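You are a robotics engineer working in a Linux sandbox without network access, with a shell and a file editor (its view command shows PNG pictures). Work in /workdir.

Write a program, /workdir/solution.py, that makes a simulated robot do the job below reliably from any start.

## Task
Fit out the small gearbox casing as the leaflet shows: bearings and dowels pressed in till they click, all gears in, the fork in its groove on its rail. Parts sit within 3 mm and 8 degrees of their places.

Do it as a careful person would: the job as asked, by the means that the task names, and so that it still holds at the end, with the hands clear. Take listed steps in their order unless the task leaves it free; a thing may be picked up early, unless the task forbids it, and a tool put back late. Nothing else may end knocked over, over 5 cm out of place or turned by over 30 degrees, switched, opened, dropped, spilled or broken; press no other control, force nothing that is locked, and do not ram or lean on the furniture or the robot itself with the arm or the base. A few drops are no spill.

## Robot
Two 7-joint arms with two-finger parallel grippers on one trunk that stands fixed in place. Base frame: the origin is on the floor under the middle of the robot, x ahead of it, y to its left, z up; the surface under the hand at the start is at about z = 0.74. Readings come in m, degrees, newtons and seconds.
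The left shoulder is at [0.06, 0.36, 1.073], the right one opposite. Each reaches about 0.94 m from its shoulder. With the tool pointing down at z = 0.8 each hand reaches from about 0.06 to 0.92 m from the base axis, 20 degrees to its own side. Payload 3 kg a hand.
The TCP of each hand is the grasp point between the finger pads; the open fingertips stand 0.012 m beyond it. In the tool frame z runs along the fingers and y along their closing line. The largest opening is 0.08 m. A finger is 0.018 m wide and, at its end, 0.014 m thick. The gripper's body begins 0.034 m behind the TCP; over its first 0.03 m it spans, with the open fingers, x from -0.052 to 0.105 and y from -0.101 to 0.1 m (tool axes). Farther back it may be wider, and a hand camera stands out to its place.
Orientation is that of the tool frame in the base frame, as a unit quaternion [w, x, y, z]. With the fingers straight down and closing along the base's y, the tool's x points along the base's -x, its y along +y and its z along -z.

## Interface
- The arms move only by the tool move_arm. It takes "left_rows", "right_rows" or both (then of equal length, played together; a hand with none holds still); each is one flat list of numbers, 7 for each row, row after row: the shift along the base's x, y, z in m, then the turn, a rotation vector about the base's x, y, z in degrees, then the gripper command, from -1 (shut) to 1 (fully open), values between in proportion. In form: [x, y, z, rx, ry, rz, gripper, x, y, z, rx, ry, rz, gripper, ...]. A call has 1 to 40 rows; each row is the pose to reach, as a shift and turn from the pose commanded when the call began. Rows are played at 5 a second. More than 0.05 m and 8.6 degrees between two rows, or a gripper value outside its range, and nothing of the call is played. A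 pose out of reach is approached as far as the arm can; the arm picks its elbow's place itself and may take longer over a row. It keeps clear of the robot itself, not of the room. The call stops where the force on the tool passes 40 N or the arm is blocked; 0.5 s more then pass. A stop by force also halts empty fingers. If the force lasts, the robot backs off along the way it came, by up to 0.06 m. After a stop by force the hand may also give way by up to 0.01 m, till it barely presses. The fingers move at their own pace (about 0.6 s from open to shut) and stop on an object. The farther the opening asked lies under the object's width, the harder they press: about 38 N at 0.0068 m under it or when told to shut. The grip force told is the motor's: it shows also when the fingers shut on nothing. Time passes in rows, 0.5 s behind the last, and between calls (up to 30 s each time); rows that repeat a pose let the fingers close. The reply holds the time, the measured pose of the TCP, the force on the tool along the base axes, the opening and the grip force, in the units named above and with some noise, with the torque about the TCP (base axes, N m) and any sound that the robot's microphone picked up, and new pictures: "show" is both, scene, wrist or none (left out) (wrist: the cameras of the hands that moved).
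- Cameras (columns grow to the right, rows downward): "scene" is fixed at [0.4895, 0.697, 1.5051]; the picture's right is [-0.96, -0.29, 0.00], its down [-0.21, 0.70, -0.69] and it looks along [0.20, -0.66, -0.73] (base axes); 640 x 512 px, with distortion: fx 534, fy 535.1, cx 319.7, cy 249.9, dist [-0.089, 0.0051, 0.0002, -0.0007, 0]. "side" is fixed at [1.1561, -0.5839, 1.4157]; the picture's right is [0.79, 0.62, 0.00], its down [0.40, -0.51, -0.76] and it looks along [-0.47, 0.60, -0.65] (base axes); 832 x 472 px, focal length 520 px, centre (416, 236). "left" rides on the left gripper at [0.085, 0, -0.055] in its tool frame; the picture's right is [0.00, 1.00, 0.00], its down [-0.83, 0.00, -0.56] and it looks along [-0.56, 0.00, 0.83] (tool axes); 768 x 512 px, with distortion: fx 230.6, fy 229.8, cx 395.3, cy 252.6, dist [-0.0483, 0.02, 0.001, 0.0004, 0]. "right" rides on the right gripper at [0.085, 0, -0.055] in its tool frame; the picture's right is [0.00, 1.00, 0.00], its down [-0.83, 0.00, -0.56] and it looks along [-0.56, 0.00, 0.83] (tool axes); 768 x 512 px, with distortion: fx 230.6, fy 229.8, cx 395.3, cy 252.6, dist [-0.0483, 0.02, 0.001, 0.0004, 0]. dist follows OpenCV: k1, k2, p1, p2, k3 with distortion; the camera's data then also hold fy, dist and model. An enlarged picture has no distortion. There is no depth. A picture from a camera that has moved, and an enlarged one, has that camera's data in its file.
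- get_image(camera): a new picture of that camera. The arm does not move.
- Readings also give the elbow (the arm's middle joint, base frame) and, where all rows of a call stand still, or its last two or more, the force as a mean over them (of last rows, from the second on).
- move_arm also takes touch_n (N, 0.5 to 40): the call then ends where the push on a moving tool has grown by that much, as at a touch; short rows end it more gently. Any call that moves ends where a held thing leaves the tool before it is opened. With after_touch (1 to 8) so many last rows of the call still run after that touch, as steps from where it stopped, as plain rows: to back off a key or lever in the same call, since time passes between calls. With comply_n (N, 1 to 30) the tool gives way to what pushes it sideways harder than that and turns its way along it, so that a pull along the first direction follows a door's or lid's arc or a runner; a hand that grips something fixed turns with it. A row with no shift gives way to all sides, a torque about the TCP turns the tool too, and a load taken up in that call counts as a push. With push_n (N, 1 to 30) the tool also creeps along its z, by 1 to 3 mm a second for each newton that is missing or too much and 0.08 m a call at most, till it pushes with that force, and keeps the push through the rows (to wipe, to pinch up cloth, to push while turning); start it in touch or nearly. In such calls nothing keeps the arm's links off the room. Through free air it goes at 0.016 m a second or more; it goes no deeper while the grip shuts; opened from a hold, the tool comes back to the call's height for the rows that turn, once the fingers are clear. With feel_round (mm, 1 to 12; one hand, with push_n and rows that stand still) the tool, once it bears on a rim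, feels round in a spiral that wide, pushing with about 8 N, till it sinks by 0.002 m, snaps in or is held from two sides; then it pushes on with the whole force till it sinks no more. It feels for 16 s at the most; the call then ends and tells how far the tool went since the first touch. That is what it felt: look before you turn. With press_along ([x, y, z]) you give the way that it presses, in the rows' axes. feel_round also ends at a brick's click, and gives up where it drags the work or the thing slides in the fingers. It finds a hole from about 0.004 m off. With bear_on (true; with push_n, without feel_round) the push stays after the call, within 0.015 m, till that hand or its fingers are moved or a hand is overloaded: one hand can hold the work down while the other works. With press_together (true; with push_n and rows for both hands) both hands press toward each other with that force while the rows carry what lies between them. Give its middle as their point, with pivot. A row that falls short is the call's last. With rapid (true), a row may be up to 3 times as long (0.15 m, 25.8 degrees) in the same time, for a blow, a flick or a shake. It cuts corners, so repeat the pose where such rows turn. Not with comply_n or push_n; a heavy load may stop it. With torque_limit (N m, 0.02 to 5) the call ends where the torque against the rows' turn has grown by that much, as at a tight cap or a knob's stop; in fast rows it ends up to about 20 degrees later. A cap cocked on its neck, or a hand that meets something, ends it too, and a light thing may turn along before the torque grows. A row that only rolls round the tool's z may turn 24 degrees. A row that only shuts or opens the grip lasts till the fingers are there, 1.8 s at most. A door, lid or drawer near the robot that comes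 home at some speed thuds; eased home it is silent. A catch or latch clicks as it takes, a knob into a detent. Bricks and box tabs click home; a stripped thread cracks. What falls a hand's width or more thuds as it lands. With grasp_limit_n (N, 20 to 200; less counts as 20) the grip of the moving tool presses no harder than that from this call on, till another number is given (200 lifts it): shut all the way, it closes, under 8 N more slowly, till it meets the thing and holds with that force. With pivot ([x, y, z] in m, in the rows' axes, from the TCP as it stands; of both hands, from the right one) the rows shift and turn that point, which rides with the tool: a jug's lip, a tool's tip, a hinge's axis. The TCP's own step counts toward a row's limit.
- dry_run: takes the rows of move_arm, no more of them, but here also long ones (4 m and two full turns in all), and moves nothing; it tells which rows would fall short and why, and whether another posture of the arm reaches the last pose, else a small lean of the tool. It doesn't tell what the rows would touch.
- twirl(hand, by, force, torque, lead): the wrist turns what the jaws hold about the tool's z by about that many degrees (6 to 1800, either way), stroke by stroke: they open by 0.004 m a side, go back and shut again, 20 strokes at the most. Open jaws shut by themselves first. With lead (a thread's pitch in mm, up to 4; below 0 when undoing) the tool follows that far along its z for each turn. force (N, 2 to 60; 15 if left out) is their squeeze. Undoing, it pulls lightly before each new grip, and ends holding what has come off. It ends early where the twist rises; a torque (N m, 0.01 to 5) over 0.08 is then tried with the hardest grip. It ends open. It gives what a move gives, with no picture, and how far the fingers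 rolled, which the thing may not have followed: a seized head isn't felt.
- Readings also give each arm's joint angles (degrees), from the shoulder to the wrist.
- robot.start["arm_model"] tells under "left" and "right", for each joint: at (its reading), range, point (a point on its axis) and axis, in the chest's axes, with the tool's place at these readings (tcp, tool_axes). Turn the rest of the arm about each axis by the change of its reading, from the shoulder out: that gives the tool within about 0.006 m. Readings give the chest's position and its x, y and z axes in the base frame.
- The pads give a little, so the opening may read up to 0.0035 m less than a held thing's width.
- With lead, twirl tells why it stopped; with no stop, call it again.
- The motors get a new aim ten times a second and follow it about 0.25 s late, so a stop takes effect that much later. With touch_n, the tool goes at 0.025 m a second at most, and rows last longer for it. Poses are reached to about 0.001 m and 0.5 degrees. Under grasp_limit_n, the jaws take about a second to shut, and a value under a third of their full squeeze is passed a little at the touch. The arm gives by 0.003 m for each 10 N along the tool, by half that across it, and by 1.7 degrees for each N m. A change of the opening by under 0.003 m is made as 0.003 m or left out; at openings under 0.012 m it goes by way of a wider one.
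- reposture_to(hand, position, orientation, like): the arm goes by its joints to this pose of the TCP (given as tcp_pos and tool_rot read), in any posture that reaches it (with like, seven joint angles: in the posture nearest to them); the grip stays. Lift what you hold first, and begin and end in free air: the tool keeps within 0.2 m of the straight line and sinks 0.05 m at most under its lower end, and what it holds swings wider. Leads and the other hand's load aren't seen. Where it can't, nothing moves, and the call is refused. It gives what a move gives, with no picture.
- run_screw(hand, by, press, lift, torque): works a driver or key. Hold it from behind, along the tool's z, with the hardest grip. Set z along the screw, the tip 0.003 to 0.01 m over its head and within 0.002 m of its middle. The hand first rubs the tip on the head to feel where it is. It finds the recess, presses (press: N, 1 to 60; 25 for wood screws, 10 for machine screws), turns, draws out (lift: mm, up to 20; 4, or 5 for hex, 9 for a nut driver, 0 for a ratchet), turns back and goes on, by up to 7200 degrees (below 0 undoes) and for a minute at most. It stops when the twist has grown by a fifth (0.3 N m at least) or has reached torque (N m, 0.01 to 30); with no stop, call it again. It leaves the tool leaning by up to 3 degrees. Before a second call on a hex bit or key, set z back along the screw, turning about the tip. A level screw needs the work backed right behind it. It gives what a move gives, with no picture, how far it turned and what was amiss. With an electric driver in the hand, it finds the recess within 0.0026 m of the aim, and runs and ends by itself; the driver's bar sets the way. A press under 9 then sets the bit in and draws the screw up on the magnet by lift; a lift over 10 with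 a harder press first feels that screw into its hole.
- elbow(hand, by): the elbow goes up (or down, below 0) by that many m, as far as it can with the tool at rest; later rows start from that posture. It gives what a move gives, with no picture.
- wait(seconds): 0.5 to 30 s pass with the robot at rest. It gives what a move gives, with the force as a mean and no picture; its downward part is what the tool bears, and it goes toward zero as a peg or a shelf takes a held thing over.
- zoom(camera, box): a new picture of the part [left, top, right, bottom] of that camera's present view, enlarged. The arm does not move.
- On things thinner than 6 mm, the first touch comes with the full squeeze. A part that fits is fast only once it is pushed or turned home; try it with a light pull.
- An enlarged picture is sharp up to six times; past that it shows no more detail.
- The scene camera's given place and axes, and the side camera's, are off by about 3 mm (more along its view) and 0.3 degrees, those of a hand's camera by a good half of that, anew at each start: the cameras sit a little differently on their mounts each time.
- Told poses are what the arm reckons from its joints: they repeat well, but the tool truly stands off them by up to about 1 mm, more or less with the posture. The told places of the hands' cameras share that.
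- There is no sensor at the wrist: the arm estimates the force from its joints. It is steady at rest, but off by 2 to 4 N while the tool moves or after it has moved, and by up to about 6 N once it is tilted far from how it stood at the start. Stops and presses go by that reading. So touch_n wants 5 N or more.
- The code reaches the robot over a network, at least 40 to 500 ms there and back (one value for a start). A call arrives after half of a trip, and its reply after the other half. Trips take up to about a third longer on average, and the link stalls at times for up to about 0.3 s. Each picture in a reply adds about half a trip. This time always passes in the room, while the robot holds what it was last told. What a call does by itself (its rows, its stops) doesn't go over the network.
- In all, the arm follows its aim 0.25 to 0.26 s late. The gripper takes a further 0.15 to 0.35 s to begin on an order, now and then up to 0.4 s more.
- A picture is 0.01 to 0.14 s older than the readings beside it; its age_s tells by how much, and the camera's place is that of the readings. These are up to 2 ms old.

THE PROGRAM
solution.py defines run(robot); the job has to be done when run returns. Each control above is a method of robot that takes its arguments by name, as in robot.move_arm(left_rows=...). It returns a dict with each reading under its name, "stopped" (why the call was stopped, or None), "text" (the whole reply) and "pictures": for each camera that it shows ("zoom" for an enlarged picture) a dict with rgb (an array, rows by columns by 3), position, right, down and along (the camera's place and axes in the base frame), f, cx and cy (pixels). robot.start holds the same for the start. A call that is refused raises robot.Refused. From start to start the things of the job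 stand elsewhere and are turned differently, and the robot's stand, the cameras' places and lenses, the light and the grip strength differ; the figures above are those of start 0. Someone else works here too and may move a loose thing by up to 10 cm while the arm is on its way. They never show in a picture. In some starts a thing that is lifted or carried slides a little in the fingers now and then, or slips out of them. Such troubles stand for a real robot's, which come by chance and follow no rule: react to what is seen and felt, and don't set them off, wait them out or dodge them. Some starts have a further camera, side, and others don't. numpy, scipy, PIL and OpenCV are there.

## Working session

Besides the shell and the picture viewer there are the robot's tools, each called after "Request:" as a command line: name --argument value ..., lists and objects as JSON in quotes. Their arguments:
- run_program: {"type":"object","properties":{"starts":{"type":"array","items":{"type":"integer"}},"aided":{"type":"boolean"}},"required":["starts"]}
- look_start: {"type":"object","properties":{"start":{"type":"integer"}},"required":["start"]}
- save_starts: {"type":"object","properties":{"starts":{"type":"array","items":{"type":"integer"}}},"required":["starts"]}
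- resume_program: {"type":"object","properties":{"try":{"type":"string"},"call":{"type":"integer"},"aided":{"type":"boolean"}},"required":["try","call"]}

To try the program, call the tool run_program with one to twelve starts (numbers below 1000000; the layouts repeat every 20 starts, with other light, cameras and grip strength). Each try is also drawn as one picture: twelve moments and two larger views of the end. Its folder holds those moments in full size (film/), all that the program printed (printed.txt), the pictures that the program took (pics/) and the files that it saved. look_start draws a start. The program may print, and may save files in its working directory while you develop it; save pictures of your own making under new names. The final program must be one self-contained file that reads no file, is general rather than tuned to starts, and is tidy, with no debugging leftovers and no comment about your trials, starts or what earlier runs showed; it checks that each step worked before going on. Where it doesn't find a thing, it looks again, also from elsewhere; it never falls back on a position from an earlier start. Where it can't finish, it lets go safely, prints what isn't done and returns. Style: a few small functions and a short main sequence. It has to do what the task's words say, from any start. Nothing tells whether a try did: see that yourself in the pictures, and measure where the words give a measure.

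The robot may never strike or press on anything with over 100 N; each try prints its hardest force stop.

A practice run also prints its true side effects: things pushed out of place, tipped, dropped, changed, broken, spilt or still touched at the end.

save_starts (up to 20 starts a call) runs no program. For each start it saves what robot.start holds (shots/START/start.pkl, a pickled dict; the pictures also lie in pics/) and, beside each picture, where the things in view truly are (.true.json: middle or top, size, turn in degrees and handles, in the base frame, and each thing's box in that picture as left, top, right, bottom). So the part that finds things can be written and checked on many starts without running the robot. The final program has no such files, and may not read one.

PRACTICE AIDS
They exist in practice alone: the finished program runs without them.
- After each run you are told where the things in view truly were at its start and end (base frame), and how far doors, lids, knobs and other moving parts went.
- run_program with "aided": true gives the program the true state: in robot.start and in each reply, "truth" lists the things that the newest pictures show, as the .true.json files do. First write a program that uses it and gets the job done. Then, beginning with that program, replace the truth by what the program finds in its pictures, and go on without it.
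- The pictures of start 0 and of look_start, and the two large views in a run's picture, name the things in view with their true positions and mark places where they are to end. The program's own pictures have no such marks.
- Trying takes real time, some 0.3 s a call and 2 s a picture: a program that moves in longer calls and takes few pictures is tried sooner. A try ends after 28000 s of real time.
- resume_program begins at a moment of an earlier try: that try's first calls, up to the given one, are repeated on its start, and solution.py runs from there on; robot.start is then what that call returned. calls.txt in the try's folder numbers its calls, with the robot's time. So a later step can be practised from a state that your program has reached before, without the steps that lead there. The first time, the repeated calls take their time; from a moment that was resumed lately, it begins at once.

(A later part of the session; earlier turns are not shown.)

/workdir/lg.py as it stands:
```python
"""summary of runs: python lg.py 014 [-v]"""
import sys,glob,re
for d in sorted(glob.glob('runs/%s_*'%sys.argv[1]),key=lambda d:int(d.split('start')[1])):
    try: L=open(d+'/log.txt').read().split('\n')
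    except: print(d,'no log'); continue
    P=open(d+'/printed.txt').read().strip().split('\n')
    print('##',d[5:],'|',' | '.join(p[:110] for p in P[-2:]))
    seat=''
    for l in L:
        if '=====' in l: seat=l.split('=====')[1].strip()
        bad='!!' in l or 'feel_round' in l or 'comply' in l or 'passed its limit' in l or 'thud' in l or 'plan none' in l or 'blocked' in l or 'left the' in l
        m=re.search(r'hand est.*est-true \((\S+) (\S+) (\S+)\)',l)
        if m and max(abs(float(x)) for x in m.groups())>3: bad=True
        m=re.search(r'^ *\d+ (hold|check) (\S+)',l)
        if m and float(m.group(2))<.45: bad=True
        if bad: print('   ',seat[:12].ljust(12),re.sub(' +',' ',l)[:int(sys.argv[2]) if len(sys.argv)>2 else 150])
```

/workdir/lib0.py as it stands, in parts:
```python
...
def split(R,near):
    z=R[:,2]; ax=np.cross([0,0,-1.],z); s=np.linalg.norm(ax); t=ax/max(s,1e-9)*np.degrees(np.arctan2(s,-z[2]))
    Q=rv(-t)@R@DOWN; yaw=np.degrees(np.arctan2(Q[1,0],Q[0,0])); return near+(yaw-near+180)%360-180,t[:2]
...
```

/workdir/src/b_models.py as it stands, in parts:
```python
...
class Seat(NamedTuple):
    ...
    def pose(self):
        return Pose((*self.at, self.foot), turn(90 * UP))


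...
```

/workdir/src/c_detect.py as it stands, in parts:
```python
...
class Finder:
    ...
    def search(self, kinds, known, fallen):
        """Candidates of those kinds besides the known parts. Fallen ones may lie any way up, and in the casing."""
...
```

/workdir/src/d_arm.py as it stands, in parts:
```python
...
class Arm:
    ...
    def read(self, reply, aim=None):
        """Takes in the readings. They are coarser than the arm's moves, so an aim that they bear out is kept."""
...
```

```bash
cd /workdir; ls runs/019_start50 | grep -v "^d[0-9]"; python lg.py 019 150 | awk '!s[substr($0,1,17) substr($0,24)]++' | cut -c1-170
```

```text
calls.txt
data.pkl
film
film.png
log.txt
moves.pkl
pics
printed.txt
solution.py
## 019_start42 | All parts are fitted. | fitted 12 clock 593.3 cpu 60 calls 340
    far dowel     502 mv l 5 push_n,feel_round,press_along at (687.7 42.9 818.1) err (-1.40 1.30 -5.3) 0.00 F (2.70 -0.40 1.50) w 8.70 g 31.70 q [8,48,23,88,-22,47,38]
    near dowel    575 mv r 5 push_n,feel_round,press_along at (571.3 -157.8 808.6) err (0.00 -1.20 -1.50) 0.00 F (-0.40 -0.90 2.10) w 8.70 g 32.10 q [-47,66,51,112,33,
## 019_start45 | All parts are fitted. | fitted 12 clock 749.5 cpu 81 calls 397
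    middle beari  145 mv r 5 push_n,feel_round,press_along at (626.8 56.0 789.1) err (-0.10 0.90 -3.10) 0.00 F (1.30 1.40 -0.70) w 30.90 g 29.70 q [26,50,12,88,-14,45,
    layshaft      375 hand est (618.9 52.8 859.7) tilt 11.98 low 61.47 est-true (4.95 3.79 -2.28) true tilt 20.00
    reverse gear  411 !! the reverse gear is no longer where it was seen
    selector for  493 !! the fingers met something on the way down
    far dowel     613 mv r 5 push_n,feel_round,press_along at (561.0 -47.9 808.6) err (-1.50 0.20 -2.30) 0.00 F (-0.10 -2.00 0.40) w 8.60 g 29.80 q [62,40,-16,128,-129
    far dowel     665 mv l 5 push_n,feel_round,press_along at (688.5 142.1 812.3) err (-0.90 0.70 -6.4) 0.00 F (1.30 -0.40 -0.20) w 9.00 g 30.30 q [-11,47,34,98,-34,46
    near dowel    684 plan none
## 019_start47 | All parts are fitted. | fitted 12 clock 511.3 cpu 57 calls 335
    far dowel     406 hand est (736.4 -6.9 841.0) tilt 0.46 low 79.52 est-true (-1.61 4.13 -8.0) true tilt 163.00
    far dowel     410 hand est (736.7 -8.0 821.9) tilt 3.39 low 59.78 est-true (-2.27 4.96 -2.10) true tilt 162.00
    far dowel     419 mv r 5 push_n,feel_round,press_along at (734.4 -4.59 811.7) err (-1.40 1.00 -3.70) 0.00 F (1.20 0.60 3.30) w 8.40 g 42.80 q [47,73,-13,52,-51,77,
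    far dowel     433 !! the far dowel did not click
    near dowel    495 mv r 5 push_n,feel_round,press_along at (622.3 -207.3 807.0) err (0.10 -0.20 -2.40) 0.00 F (2.90 -2.00 -0.40) w 8.40 g 43.20 q [-12,55,8,95,65,91
## 019_start48 | All parts are fitted. | fitted 12 clock 600.3 cpu 75 calls 353
    far dowel     474 mv l 5 push_n,feel_round,press_along at (561.1 -106.1 807.2) err (0.00 0.30 -3.50) 0.00 F (-1.60 3.20 1.00) w 8.20 g 41.10 q [69,67,-14,71,-61,86
    far dowel     514 mv l 5 push_n,feel_round,press_along at (685.0 92.5 810.1) err (-1.90 0.80 -2.40) 1.53 F (-3.70 0.50 -0.60) w 9.00 g 41.00 q [34,41,-11,103,2,28,
    near dowel    582 mv r 5 push_n,feel_round,press_along at (571.9 -108.4 807.9) err (-0.60 0.00 -2.00) 1.55 F (5.3 -3.80 -2.50) w 8.40 g 41.20 q [12,47,-6,107,80,89
## 019_start50 | Not done: middle bearing, third bearing, ring magnet, final drive wheel, layshaft, reverse gear, drive shaft,  | fitted 1 clock 230.3 cpu 29 calls 135
    middle beari  128 mv r 5 push_n,feel_round,press_along at (571.7 -94.2 789.4) err (-3.00 -0.10 -2.00) 0.00 F (-0.40 0.30 0.30) w 30.80 g 33.00 q [15,33,12,120,-14,
    middle beari  139 plan none
    middle beari  139 !! there is no room to take the small bearing
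    middle beari  179 mv r 5 push_n,feel_round,press_along at (570.3 -95.4 790.6) err (-4.60 -2.10 -4.80) 0.00 F (0.50 0.70 0.20) w 30.80 g 32.90 q [21,32,5,118,12,33,
## 019_start51 | Not done: far dowel, near dowel | fitted 10 clock 595.4 cpu 76 calls 338
    middle beari  168 mv l 14 at (546.8 -71.4 830.4) err (-128.8 -176.3 -8.3) 58.62 F (-0.90 1.40 -0.30) w 0.00 g 26.10 q [63,39,-23,103,21,42,30] stopped in row 4 (le
    middle beari  168 !! again: the hand was stopped on its way
    middle beari  168 !! the hand was stopped on its way
    far dowel     521 !! the place is out of reach
    far dowel     539 plan none
## 019_start52 | All parts are fitted. | fitted 12 clock 649.7 cpu 66 calls 374
    middle beari  163 mv l 5 push_n,feel_round,press_along at (624.3 105.5 790.1) err (-1.40 0.10 -2.60) 0.00 F (-0.40 1.90 1.80) w 30.70 g 39.60 q [58,44,-35,108,38,4
    far dowel     499 mv r 5 push_n,feel_round,press_along at (557.5 -1.25 809.5) err (-0.60 -0.70 -1.10) 0.00 F (2.30 -0.10 0.30) w 8.50 g 39.60 q [43,37,4,124,-130,6
    far dowel     499 !! again: the dowel did not go in
    far dowel     519 mv r 5 push_n,feel_round,press_along at (557.1 -1.30 807.8) err (-1.20 -1.00 -2.90) 1.88 F (2.80 -1.50 2.10) w 8.50 g 40.00 q [42,36,4,124,-131,6
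    far dowel     566 mv l 5 push_n,feel_round,press_along at (684.3 191.7 815.5) err (-2.70 -0.10 -2.50) 0.00 F (-1.10 2.50 2.70) w 8.80 g 40.30 q [48,44,-34,106,32,3
    near dowel    627 mv l 5 push_n,feel_round,press_along at (560.3 1.41 809.7) err (0.60 -0.50 -1.50) 0.00 F (3.30 0.90 -0.50) w 8.50 g 40.60 q [96,57,-52,119,-116,3
## 019_start53 | All parts are fitted. | fitted 12 clock 550.8 cpu 68 calls 350
    red bearing   72 mv r 18 at (720.6 -138.6 852.1) err (44.7 -196.6 13.2) 59.16 F (-0.90 -0.50 -0.10) w 0.00 g 30.40 q [21,41,-3,91,3,48,1] heard: thud | stopped in 
    red bearing   72 !! again: the hand was stopped on its way
    red bearing   72 !! the hand was stopped on its way
    red bearing   101 mv r 5 push_n,feel_round,press_along at (674.0 54.9 789.1) err (-0.50 -0.80 -3.60) 0.00 F (1.90 0.20 0.50) w 38.20 g 40.60 q [26,56,10,75,-11,50,
    far dowel     441 mv r 5 push_n,feel_round,press_along at (620.7 -107.0 807.8) err (0.10 -0.90 -2.60) 0.00 F (1.50 1.90 0.80) w 8.60 g 40.90 q [-21,56,33,100,53,64
    far dowel     484 mv l 5 push_n,feel_round,press_along at (736.6 93.5 817.3) err (-1.30 0.90 -2.50) 0.00 F (1.00 -1.10 0.20) w 8.40 g 40.70 q [3,53,24,81,-24,50,-8
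    near dowel    534 mv r 5 push_n,feel_round,press_along at (620.3 -107.7 809.2) err (-0.90 0.20 -1.40) 0.00 F (-0.30 0.60 -0.70) w 8.40 g 40.80 q [-36,70,50,100,34,
## 019_start54 | All parts are fitted. | fitted 12 clock 1111.0 cpu 195 calls 564
    red bearing   83 mv r 4 at (625.2 5.3 809.1) err (0.29 -0.52 -21.4) 0.00 F (0.60 0.40 0.90) w 42.50 g 0.10 q [22,43,13,97,-13,41,-34] stopped in row 2 (right hand)
    ring magnet   178 !! the ring magnet is no longer where it was seen
    ring magnet   259 !! no ring magnet was found
    reverse gear  377 mv r 18 at (693.1 -202.0 852.6) err (32.8 -103.5 -23.6) 90.63 F (-0.20 0.00 1.90) w 0.00 g 27.00 q [8,34,6,104,-5,42,10] stopped in row 6 (right 
    reverse gear  377 !! again: the hand was stopped on its way
    reverse gear  377 !! the hand was stopped on its way
    selector for  473 mv r 18 at (598.9 -250.5 879.7) err (-0.04 -0.02 0.90) 0.00 F (-0.20 -0.20 0.20) w 0.00 g 26.20 q [-12,19,21,127,6,36,26] heard: thud | stopped i
    selector for  473 !! again: the hand was stopped on its way
    selector for  473 !! the hand was stopped on its way
    selector for  490 mv r 17 at (611.8 -206.7 879.2) err (-12.9 -44.7 -13.3) 48.55 F (-1.00 -1.00 1.10) w 0.00 g 26.10 q [1,20,14,126,-7,31,48] heard: thud | stopped 
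    selector rai  549 mv r 16 at (530.3 113.6 934.7) err (-94.6 247.4 -35.9) 0.00 F (0.30 0.40 0.90) w 0.00 g 26.70 q [30,30,18,98,-11,53,52] stopped in row 4 (right h
    selector rai  549 !! again: the hand was stopped on its way
    selector rai  549 !! the hand was stopped on its way
    selector rai  581 !! the selector rail is no longer where it was seen
    selector rai  631 !! no selector rail was found
    selector rai  724 plan none
    selector rai  724 !! there is no room to take the selector rail
    far dowel     878 mv r 18 at (618.8 -264.1 847.6) err (20.1 -44.7 -4.14) 20.13 F (2.80 1.20 1.10) w 0.00 g 24.30 q [-58,55,59,117,3,46,31] stopped in row 16 (right
    far dowel     878 !! again: the hand was stopped on its way
    far dowel     878 !! the hand was stopped on its way
    far dowel     927 mv r 5 push_n,feel_round,press_along at (570.7 -157.9 809.3) err (-0.70 0.00 -1.20) 0.00 F (3.70 0.70 -0.20) w 8.60 g 33.90 q [-31,51,36,112,51,6
    far dowel     974 mv l 5 push_n,feel_round,press_along at (687.6 40.5 818.1) err (1.30 -1.00 -1.70) 0.00 F (-0.30 -0.10 -0.50) w 8.60 g 34.30 q [1,52,33,87,-34,51,
    far dowel     1002 !! the far dowel did not click
    near dowel    1093 mv r 5 push_n,feel_round,press_along at (571.7 -159.7 808.5) err (0.10 -0.40 -1.80) 0.00 F (1.70 0.90 1.40) w 8.40 g 33.30 q [-46,66,51,112,32,5
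## 019_start55 | All parts are fitted. | fitted 12 clock 612.0 cpu 61 calls 373
    selector for  381 mv r 7 comply_n at (673.4 -136.4 837.1) err (-1.35 -3.78 -0.56) 0.00 F (1.00 -1.70 -4.50) w 19.80 g 40.40 q [-24,45,42,110,6,29,-88] heard: pop, 
    selector for  384 !! again: the fork did not go into its groove
    far dowel     497 mv r 5 push_n,feel_round,press_along at (621.6 -156.6 807.8) err (0.20 -0.50 -2.70) 0.00 F (1.90 -2.30 1.90) w 8.30 g 40.50 q [-19,53,24,100,56,7
    far dowel     542 mv l 5 push_n,feel_round,press_along at (737.5 43.1 809.1) err (-1.80 0.20 -3.00) 0.00 F (2.90 -0.30 -0.10) w 8.90 g 40.10 q [2,61,34,73,-37,55,-
    near dowel    594 mv r 5 push_n,feel_round,press_along at (620.3 -154.8 806.0) err (-0.30 0.40 -3.80) 0.00 F (3.60 -1.60 2.10) w 8.60 g 39.90 q [-41,71,49,99,34,64
## 019_start56 | All parts are fitted. | fitted 12 clock 604.3 cpu 67 calls 366
    drive shaft   316 mv l 18 at (601.1 311.3 941.8) err (-21.4 373.2 -4.20) 0.00 F (-0.10 2.60 -0.90) w 0.00 g 21.40 q [-30,11,35,128,-9,43,11] stopped in row 4 (left
    drive shaft   316 !! again: the hand was stopped on its way
    drive shaft   316 !! the hand was stopped on its way
    selector for  372 hand est (624.2 -139.3 877.3) tilt 0.23 low 104.86 est-true (-4.77 -1.31 1.30) true tilt 1.00
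    selector for  377 hand est (624.7 -141.1 842.2) tilt 0.00 low 69.34 est-true (-4.27 -1.06 1.17) true tilt 1.00
    far dowel     438 mv r 18 at (543.8 -209.6 847.4) err (0.04 0.02 -0.43) 0.00 F (0.00 -0.80 -1.30) w 0.00 g 22.90 q [-32,28,37,130,47,47,-24] stopped in row 18 (rig
    far dowel     482 mv r 5 push_n,feel_round,press_along at (571.3 -158.3 808.2) err (-0.20 -1.40 -2.60) 0.00 F (-0.50 -1.70 -0.90) w 8.60 g 29.50 q [-28,50,32,112,5
    far dowel     527 mv l 5 push_n,feel_round,press_along at (685.9 42.6 813.5) err (-1.80 0.60 -3.60) 1.48 F (-1.80 1.90 1.30) w 9.00 g 29.10 q [-11,60,49,87,-50,55,
    near dowel    587 mv r 5 push_n,feel_round,press_along at (570.5 -157.6 805.9) err (-0.70 -0.40 -4.10) 0.00 F (0.20 -0.20 -2.00) w 8.60 g 28.80 q [-47,68,50,111,34
## 019_start58 | All parts are fitted. | fitted 12 clock 622.8 cpu 51 calls 357
    far dowel     463 mv r 5 push_n,feel_round,press_along at (608.4 -29.3 809.3) err (-0.30 -0.90 -0.90) 0.00 F (-2.90 1.80 -2.20) w 8.50 g 28.60 q [65,43,-26,118,-12
    far dowel     481 mv r 5 push_n,feel_round,press_along at (608.4 -29.4 809.1) err (-0.20 -0.60 -1.30) 0.00 F (-2.10 2.50 -2.90) w 8.50 g 28.90 q [64,43,-25,118,-12
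    far dowel     488 hand est (616.9 -28.2 815.5) tilt 0.00 low 52.61 est-true (-3.13 -0.21 0.46) true tilt 179.00
    far dowel     499 mv r 5 push_n,feel_round,press_along at (606.3 -28.3 807.6) err (-2.00 -1.20 -5.3) 0.00 F (-4.10 1.30 -0.60) w 8.50 g 28.70 q [66,47,-24,118,-128
    far dowel     549 mv l 5 push_n,feel_round,press_along at (737.4 162.6 813.6) err (-1.10 0.60 -3.30) 0.00 F (-2.20 1.30 1.10) w 9.00 g 27.60 q [-15,55,39,87,-41,52
    near dowel    604 mv r 5 push_n,feel_round,press_along at (620.3 -36.2 807.0) err (-0.90 0.90 -3.70) 1.85 F (-1.50 1.00 1.30) w 8.70 g 28.00 q [17,54,-5,95,87,86,3
```

```bash
cd /workdir; cat > show.sh <<'E'
#!/bin/bash
grep -v " pic " runs/$1/log.txt | awk -v a=$2 -v b=$3 '$1>=a && $1<=b' | sed 's/  */ /g; s/the force on the tool changed by as much as was asked.*/touch/; s/; the commanded pose.*//; s/stopped in row/stop/; s/ g [0-9.]* q [^ ]*//; s/push_n,feel_round,press_along/FEEL/; s/the \(left\|right\) tool went since the first touch/went/' | cut -c1-${4:-200}
E
./show.sh 019_start50 95 200 250
```

```text
 96 seen small bearing 1.08 (-73.0 -169.0 20.8) t1; reverse gear 1.04 (-123.1 -107.5 24.9) t1; small bearing 0.96 (-124.0 -195.1 19.9) t1
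 96 plan 1.4 r pick(y-0 t1) place(y60 t0) -> middle bearing contact 3.5
 98 close small bearing 1.18 (-0.01 -0.38 1.23) 0.24
 98 part est (449.6 -289.2 757.4) tilt 0.00 low 1.00 est-true (-0.42 0.80 0.39) true tilt 0.00
 98 plan 1.3 r pick(y-0 t0) place(y60 t0) -> middle bearing contact 3.5
 102 mv r 6 touch_n at (449.6 -289.2 768.9) err (-0.07 0.18 -0.53) 0.00 F (-1.00 -0.40 1.80) w 38.00 
 108 hold 0.98 shift (0.42 -0.07 0.42) rot (0.05 0.30 -0.25) w 30.80
 108 hand est (575.0 -93.5 826.3) tilt 0.62 low 61.76 est-true (0.01 0.49 0.34) true tilt 0.00
 108 refit (0.01 0.37 -0.10) -0.21 0.18 0.53
 111 mv r 8 touch_n at (574.4 -94.3 802.3) err (-0.13 -0.18 -0.67) 0.00 F (0.40 0.40 0.80) w 30.80 
 111 hold 1.01 shift (0.06 -0.01 -0.04) rot (0.07 -0.08 0.02) w 30.80
 111 hand est (574.6 -94.1 790.7) tilt 0.00 low 26.35 est-true (-0.44 0.87 0.70) true tilt 0.00
 111 refit (0.15 -0.07 0.05) -0.21 0.15 0.52
 113 over est (574.9 -94.0 784.2) tilt 0.00 low 19.84
 114 mv r 5 touch_n at (574.7 -94.1 791.4) err (0.13 0.28 2.52) 0.00 F (-1.50 -0.70 5.4) w 30.80 
 128 mv r 5 FEEL at (571.7 -94.2 789.4) err (-3.00 -0.10 -2.00) 0.00 F (-0.40 0.30 0.30) w 30.80 went: [-0.0029, 0.0002, -0.0016] | stop 5 (right hand): the force on the tool passed its limit at 40 N (the readings are from after the stop)
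 128 depth (-2.87 0.18 0.52)
 131 check 0.47 (-0.36 0.10 0.00) 0.34
 131 check est (574.5 -93.9 775.7) tilt 0.34 low 11.31 est-true (2.51 0.06 -0.25) true tilt 0.00
 131 ===== middle bearing
 135 seen small bearing 1.09 (-3.50 0.92 41.1) t2
 135 plan 2.5 r pick(y90 t8) place(y-30 t10) -> middle bearing contact 2.5
 139 close small bearing 1.11 (0.30 -0.19 -0.84) 0.58
 139 part est (571.7 -93.1 775.9) tilt 0.00 low 11.54 est-true (-0.33 0.92 -0.12) true tilt 0.00
 139 plan none
 139 !! there is no room to take the small bearing
 141 ===== middle bearing
 145 seen small bearing 1.10 (-3.28 0.99 40.7) t1
 145 plan none
 145 !! there is no room to take the small bearing
 147 ===== middle bearing
 148 seen small bearing 1.11 (-3.38 0.96 40.8) t2
 148 plan 2.3 r pick(y-60 t2) place(y135 t0) -> middle bearing contact 3.0
 152 close small bearing 1.15 (0.47 -0.64 -0.21) 0.32
 152 part est (571.5 -93.1 777.3) tilt 0.00 low 12.96 est-true (-0.45 0.94 1.30) true tilt 0.00
 152 plan 2.1 r pick(y-60 t10) place(y-45 t10) -> middle bearing contact 2.5
 157 mv r 6 touch_n at (571.5 -93.1 790.1) err (0.36 -0.11 0.58) 0.00 F (0.60 -0.80 1.40) w 37.60 
 160 hold 1.04 shift (0.38 0.01 -1.06) rot (0.02 0.48 -0.03) w 30.80
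 160 hand est (575.1 -94.6 825.6) tilt 0.10 low 61.15 est-true (-0.87 0.39 0.59) true tilt 0.00
 160 refit (0.91 -0.10 -0.46) -0.12 0.09 0.21
 164 mv r 8 touch_n at (575.2 -93.1 805.6) err (0.65 0.62 0.48) 0.00 F (-0.50 0.70 0.20) w 30.80 
 164 hold 1.12 shift (0.27 0.00 -0.27) rot (0.02 -0.07 0.02) w 30.80
 164 hand est (575.6 -93.3 791.4) tilt 0.00 low 27.00 est-true (-0.40 0.67 0.42) true tilt 0.00
 164 refit (0.50 0.15 -1.08) -0.00 0.02 0.23
 166 over est (574.9 -94.0 784.2) tilt 0.00 low 19.87
 167 mv r 5 touch_n at (573.7 -93.2 795.6) err (-0.66 0.30 5.2) 0.00 F (1.10 1.10 -3.20) w 30.80 stop 5 (right hand): touch
 169 mv r 4 touch_n at (574.9 -93.3 795.4) err (0.54 0.20 4.97) 0.00 F (0.60 0.70 -3.00) w 30.80 stop 4 (right hand): touch
 179 mv r 5 FEEL at (570.3 -95.4 790.6) err (-4.60 -2.10 -4.80) 0.00 F (0.50 0.70 0.20) w 30.80 went: [-0.0045, -0.0021, -0.0049] | stop 5 (right hand): it sank and bears again, or is held from two sides
 179 depth (-4.06 -1.90 0.17)
 182 check 0.50 (-0.70 0.25 -0.45) 0.36
 182 check est (574.2 -93.7 775.3) tilt 0.36 low 10.85 est-true (3.17 2.26 -0.71) true tilt 0.00
 182 ===== middle bearing
 185 seen small bearing 1.08 (-4.36 -0.47 40.7) t2
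 185 plan 2.8 r pick(y-45 t9) place(y30 t10) -> middle bearing contact 2.5
 189 close small bearing 1.16 (0.25 -0.81 -0.17) 0.44
 189 part est (570.3 -94.7 777.0) tilt 0.00 low 12.69 est-true (-0.68 1.30 1.03) true tilt 0.00
 189 plan none
 189 !! there is no room to take the small bearing
 191 ===== middle bearing
 193 seen reverse gear 1.07 (-123.1 -107.1 24.7) t2; small bearing 0.97 (-73.0 -169.0 19.9) t2; dowel 1.14 (-29.6 -301.9 14.6) t91
 193 plan none
 193 !! there is no room to take the small bearing
 195 ===== middle bearing
 199 seen small bearing 1.10 (-4.36 -0.67 40.7) t3
 199 plan 2.6 r pick(y-43 t9) place(y30 t10) -> middle bearing contact 3.0
```

```bash
cd /workdir; cat > ins.py <<'E'
"""insertion episodes: python ins.py 019 dowel"""
import sys,glob,re
for d in sorted(glob.glob('runs/%s_*'%sys.argv[1])):
    L=[l for l in open(d+'/log.txt').read().split('\n') if ' pic ' not in l]; seat=''; plan=''
    for i,l in enumerate(L):
        if '=====' in l: seat=l.split('=====')[1].strip()
        if ' plan ' in l: plan=' '.join(l.split()[3:4]+l.split()[6:8]+l.split()[9:11])
        if ' over est' in l and re.search(sys.argv[2],seat):
            out=[]; h=[x for x in L[i-3:i] if 'hand est' in x]
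            m=re.search(r'est-true (\(.*?\)) true tilt (\S+)',h[0]) if h else None
            for x in L[i+1:i+7]:
                e=re.search(r'err \((\S+) (\S+) (\S+)\) (\S+) F \((\S+) (\S+) (\S+)\)',x)
                if e: out.append(('FEEL' if 'feel_round' in x else 'push' if 'push_n' in x else 'low')+'(%.1f %.1f %.1f|%.0f %.0f %.0f)'%tuple(float(e.group(k)) for k in(1,2,3,5,6,7))+('S' if 'stopped' in x else '')+('*' if 'snap' in x else ''))
                if ' depth' in x: out.append('d%.1f'%float(x.split()[-1].strip(')'))); break
            if len(sys.argv)<4 or len(out)>2: print(d[-2:],l.split()[0],plan,m and m.group(1),m and m.group(2)[:-3],*out)
E
python ins.py 019 dowel; python ins.py 019 "bearing|magnet|wheel|shaft|gear|rail" x
```

```text
42 458 r place(y-75 t75) near boss (-0.47 0.21 1.53) 179 low(-0.2 -0.3 1.9|1 -1 6) d1.9
42 491 l place(y0 t0) far dowel (0.46 0.45 0.98) 179 low(0.5 -0.0 5.4|-3 3 12) FEEL(-1.4 1.3 -5.3|3 -0 2)S d0.1
42 566 r place(y-75 t80) near dowel (0.09 -0.42 1.61) 0 low(0.1 -0.2 2.2|-2 -1 10) FEEL(0.0 -1.2 -1.5|-0 -1 2)S d0.8
45 602 r place(y180 t85) near boss (0.33 -0.01 0.65) 0 low(-0.2 -0.3 2.5|-1 -3 7) FEEL(-1.5 0.2 -2.3|-0 -2 0)S d0.2
45 650 l place(y-15 t0) far dowel (0.05 -0.02 1.50) 1 low(-0.4 0.2 3.7|-2 1 6) FEEL(-0.9 0.7 -6.4|1 -0 -0)S* d-2.7
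45 728 r place(y-60 t70) near dowel (1.77 -0.53 0.67) 180 low(-0.0 -0.1 1.6|-2 -2 6) d1.6
47 412 r place(y120 t60) far dowel (-2.27 4.96 -2.10) 162 low(-0.4 1.5 3.8|-2 1 10) FEEL(-1.4 1.0 -3.7|1 1 3)S d0.1
47 485 r place(y-75 t85) near dowel (0.59 -0.71 -0.14) 0 low(0.3 -0.5 2.3|1 -4 7) FEEL(0.1 -0.2 -2.4|3 -2 -0)S d-0.1
48 466 l place(y-135 t80) near boss (-1.20 -0.02 0.75) 180 low(0.1 -0.4 2.6|-3 3 6) FEEL(0.0 0.3 -3.5|-2 3 1)S d-0.8
48 502 l place(y15 t10) far dowel (-1.03 0.50 0.84) 179 low(0.4 0.3 2.8|-1 2 4) FEEL(-1.9 0.8 -2.4|-4 0 -1)S d0.4
48 572 r place(y-75 t80) near dowel (1.23 -0.28 0.70) 180 low(0.3 -0.7 2.5|3 -7 7) FEEL(-0.6 0.0 -2.0|5 -4 -2)S d0.5
52 492 r place(y180 t75) near boss (-1.15 -1.27 1.63) 180 low(-0.6 -0.3 3.3|0 -2 8) FEEL(-0.6 -0.7 -1.1|2 -0 0)S d2.2
52 509 r place(y180 t75) near boss (-0.93 -1.20 1.00) 179 low(0.1 0.1 3.0|2 -2 10) FEEL(-1.2 -1.0 -2.9|3 -2 2)S d0.1
52 555 l place(y45 t0) far dowel (0.21 0.18 0.84) 179 low(-0.3 -0.1 3.1|-2 1 6) FEEL(-2.7 -0.1 -2.5|-1 2 3)S d0.6
52 620 l place(y-180 t75) near dowel (-0.80 0.81 1.54) 0 low(-0.5 -0.1 2.9|1 2 8) FEEL(0.6 -0.5 -1.5|3 1 -0)S d1.4
53 432 r place(y-75 t75) near boss (-0.06 -0.57 1.09) 0 low(-0.0 -0.8 2.2|1 0 6) FEEL(0.1 -0.9 -2.6|2 2 1)S d-0.4
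53 474 l place(y-120 t0) far dowel (1.00 2.05 1.18) 2 low(0.5 0.4 3.4|-1 0 6) FEEL(-1.3 0.9 -2.5|1 -1 0)S d0.9
53 525 r place(y-75 t80) near dowel (-0.73 -0.26 0.97) 1 low(0.4 -0.6 2.4|-0 -1 8) FEEL(-0.9 0.2 -1.4|-0 1 -1)S d1.0
54 918 r place(y-75 t75) near boss (-0.37 -2.31 1.63) 179 low(0.4 -0.3 3.0|0 -1 9) FEEL(-0.7 0.0 -1.2|4 1 -0)S d1.8
54 962 l place(y-195 t0) far dowel (0.18 0.18 1.24) 180 low(0.4 -0.2 2.8|-2 0 5) FEEL(1.3 -1.0 -1.7|-0 -0 -0)S d1.1
54 1085 r place(y-75 t80) near dowel (-0.18 -0.88 1.28) 0 low(0.3 -0.4 3.2|5 1 -2)S low(0.3 -0.5 3.2|3 -1 6) FEEL(0.1 -0.4 -1.8|2 1 1)S d1.4
55 487 r place(y-75 t75) near boss (-0.25 -0.01 1.43) 0 low(0.1 -0.4 2.2|1 -3 7) FEEL(0.2 -0.5 -2.7|2 -2 2)S d-0.5
55 532 l place(y-195 t0) far dowel (1.65 0.26 1.40) 1 low(0.7 -0.2 3.3|-1 1 6) FEEL(-1.8 0.2 -3.0|3 -0 -0)S d0.3
55 582 r place(y-75 t85) near dowel (-0.62 0.28 0.47) 0 low(-0.1 -0.3 2.0|2 -3 7) FEEL(-0.3 0.4 -3.8|4 -2 2)S d-1.8
56 473 r place(y-75 t75) near boss (-0.93 -0.39 1.25) 179 low(1.0 -0.5 2.7|-2 -3 5) FEEL(-0.2 -1.4 -2.6|-0 -2 -1)S d0.1
56 515 l place(y-120 t0) far dowel (0.48 1.10 0.59) 178 low(0.3 -0.0 2.9|-2 3 8) FEEL(-1.8 0.6 -3.6|-2 2 1)S d-0.7
56 575 r place(y-75 t85) near dowel (-0.94 -0.69 0.87) 179 low(0.8 -0.8 2.7|-1 -1 6) FEEL(-0.7 -0.4 -4.1|0 -0 -2)S d-1.4
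58 455 r place(y180 t75) near boss (-1.07 -0.08 1.61) 179 low(-0.2 0.5 2.9|-6 0 5) FEEL(-0.3 -0.9 -0.9|-3 2 -2)S d2.0
58 472 r place(y180 t75) near boss (-1.68 -0.15 1.46) 179 low(-0.1 -0.2 3.3|-5 0 6) FEEL(-0.2 -0.6 -1.3|-2 2 -3)S d2.0
58 491 r place(y180 t75) near boss (-3.13 -0.21 0.46) 179 low(-0.3 0.1 4.6|-5 -0 -3)S low(-0.2 0.2 4.6|-6 0 -3)S FEEL(-2.0 -1.2 -5.3|-4 1 -1)S d-0.7
58 538 l place(y-120 t0) far dowel (1.33 1.60 0.91) 180 low(0.4 -0.3 3.2|-2 3 7) FEEL(-1.1 0.6 -3.3|-2 1 1)S d-0.1
58 592 r place(y-75 t80) near dowel (-0.53 -1.04 -0.06) 180 low(0.6 -0.0 3.1|-4 -3 9) FEEL(-0.9 0.9 -3.7|-2 1 1)S d-0.6
42 412 r place(y30 t0) selector rail (-0.89 0.52 -0.10) 0 low(0.2 -0.1 -0.3|-1 1 -0) low(0.3 0.6 -0.0|-1 1 0) low(0.2 0.4 0.1|-1 1 -0) d0.0
45 137 r place(y60 t0) middle bearing (0.49 -0.08 0.47) 0 low(0.7 -0.1 3.5|-3 -2 6) FEEL(-0.1 0.9 -3.1|1 1 -1)S d0.4
45 384 l place(y-150 t50) layshaft contact (1.75 1.30 0.06) 8 low(1.3 -0.4 17.5|1 0 -4)S low(-0.8 0.1 -0.1|0 -2 -4) d0.0
45 557 l place(y-30 t0) selector rail (0.92 -0.22 0.93) 1 low(0.3 -0.2 -0.1|-2 1 -2) low(0.8 -0.2 1.0|0 1 -0) low(-0.5 -0.2 -0.0|-0 0 -1) d0.0
47 373 r place(y-45 t0) selector rail (-0.30 -0.01 0.19) 1 low(0.3 0.2 0.2|1 0 0) low(0.5 0.1 -0.2|0 1 1) low(0.5 0.1 -0.2|0 1 1) d0.0
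48 427 r place(y-0 t0) selector rail (0.62 -0.11 -0.46) 0 low(-0.4 -0.2 -0.4|-0 -2 0) low(0.1 0.3 -0.2|0 1 1) low(0.0 0.3 -0.2|1 0 1) d0.0
50 113 r place(y60 t0) middle bearing (-0.44 0.87 0.70) 0 low(0.1 0.3 2.5|-2 -1 5) FEEL(-3.0 -0.1 -2.0|-0 0 0)S d0.5
50 166 r place(y-45 t10) middle bearing (-0.40 0.67 0.42) 0 low(-0.7 0.3 5.2|1 1 -3)S low(0.5 0.2 5.0|1 1 -3)S FEEL(-4.6 -2.1 -4.8|0 1 0)S d0.2
51 501 l place(y-45 t0) selector rail (0.03 -1.16 0.40) 0 low(0.6 -0.1 0.3|-1 0 1) low(0.5 0.2 0.3|-2 1 1) low(0.6 0.2 0.2|-2 1 1) d0.0
52 118 l place(y75 t0) red bearing (-0.61 0.79 0.61) 0 low(0.7 0.3 4.3|-1 1 -1)S low(0.6 0.4 0.7|-1 2 2) d0.7
52 156 l place(y60 t0) middle bearing (-0.04 0.30 0.66) 0 low(0.5 -0.3 3.5|-4 4 8) FEEL(-1.4 0.1 -2.6|-0 2 2)S d0.9
52 450 l place(y0 t0) selector rail (0.78 0.57 -0.34) 0 low(0.1 0.1 -0.2|0 1 0) low(0.5 0.2 0.3|1 -1 -1) low(0.5 0.2 0.3|1 -0 -1) d0.0
53 95 r place(y75 t0) red bearing (-0.26 -0.39 0.10) 0 low(0.4 0.4 4.4|-5 -3 7) FEEL(-0.5 -0.8 -3.6|2 0 0)S d0.8
53 395 r place(y0 t0) selector rail (-1.09 -1.00 -0.62) 0 low(0.1 0.0 -0.3|-0 0 -0) low(0.1 0.0 0.0|0 1 1) low(0.1 0.0 0.0|0 1 1) d0.0
54 848 r place(y90 t10) selector rail (0.32 -2.19 0.45) 1 low(-0.1 -0.3 -0.2|-1 2 -0) low(-0.2 -0.2 0.7|-2 1 3) low(-0.2 -0.2 0.7|-1 2 2) d0.0
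55 424 r place(y-45 t0) selector rail (-1.24 0.35 0.75) 1 low(0.1 -0.4 0.2|-0 -1 -1) low(-0.2 -0.1 0.1|1 -1 -1) d0.0
56 409 r place(y0 t0) selector rail (-0.87 -0.37 -0.42) 0 low(-0.1 -0.4 0.2|0 0 0) low(-0.2 -0.4 0.4|1 -2 1) low(-0.2 -0.9 0.3|0 -3 1) d0.0
58 410 l place(y0 t0) selector rail (0.48 0.09 -0.15) 1 low(0.3 0.3 0.3|-0 1 -0) low(0.3 0.2 0.3|1 1 2) low(0.2 0.2 0.3|1 1 2) d0.0
```

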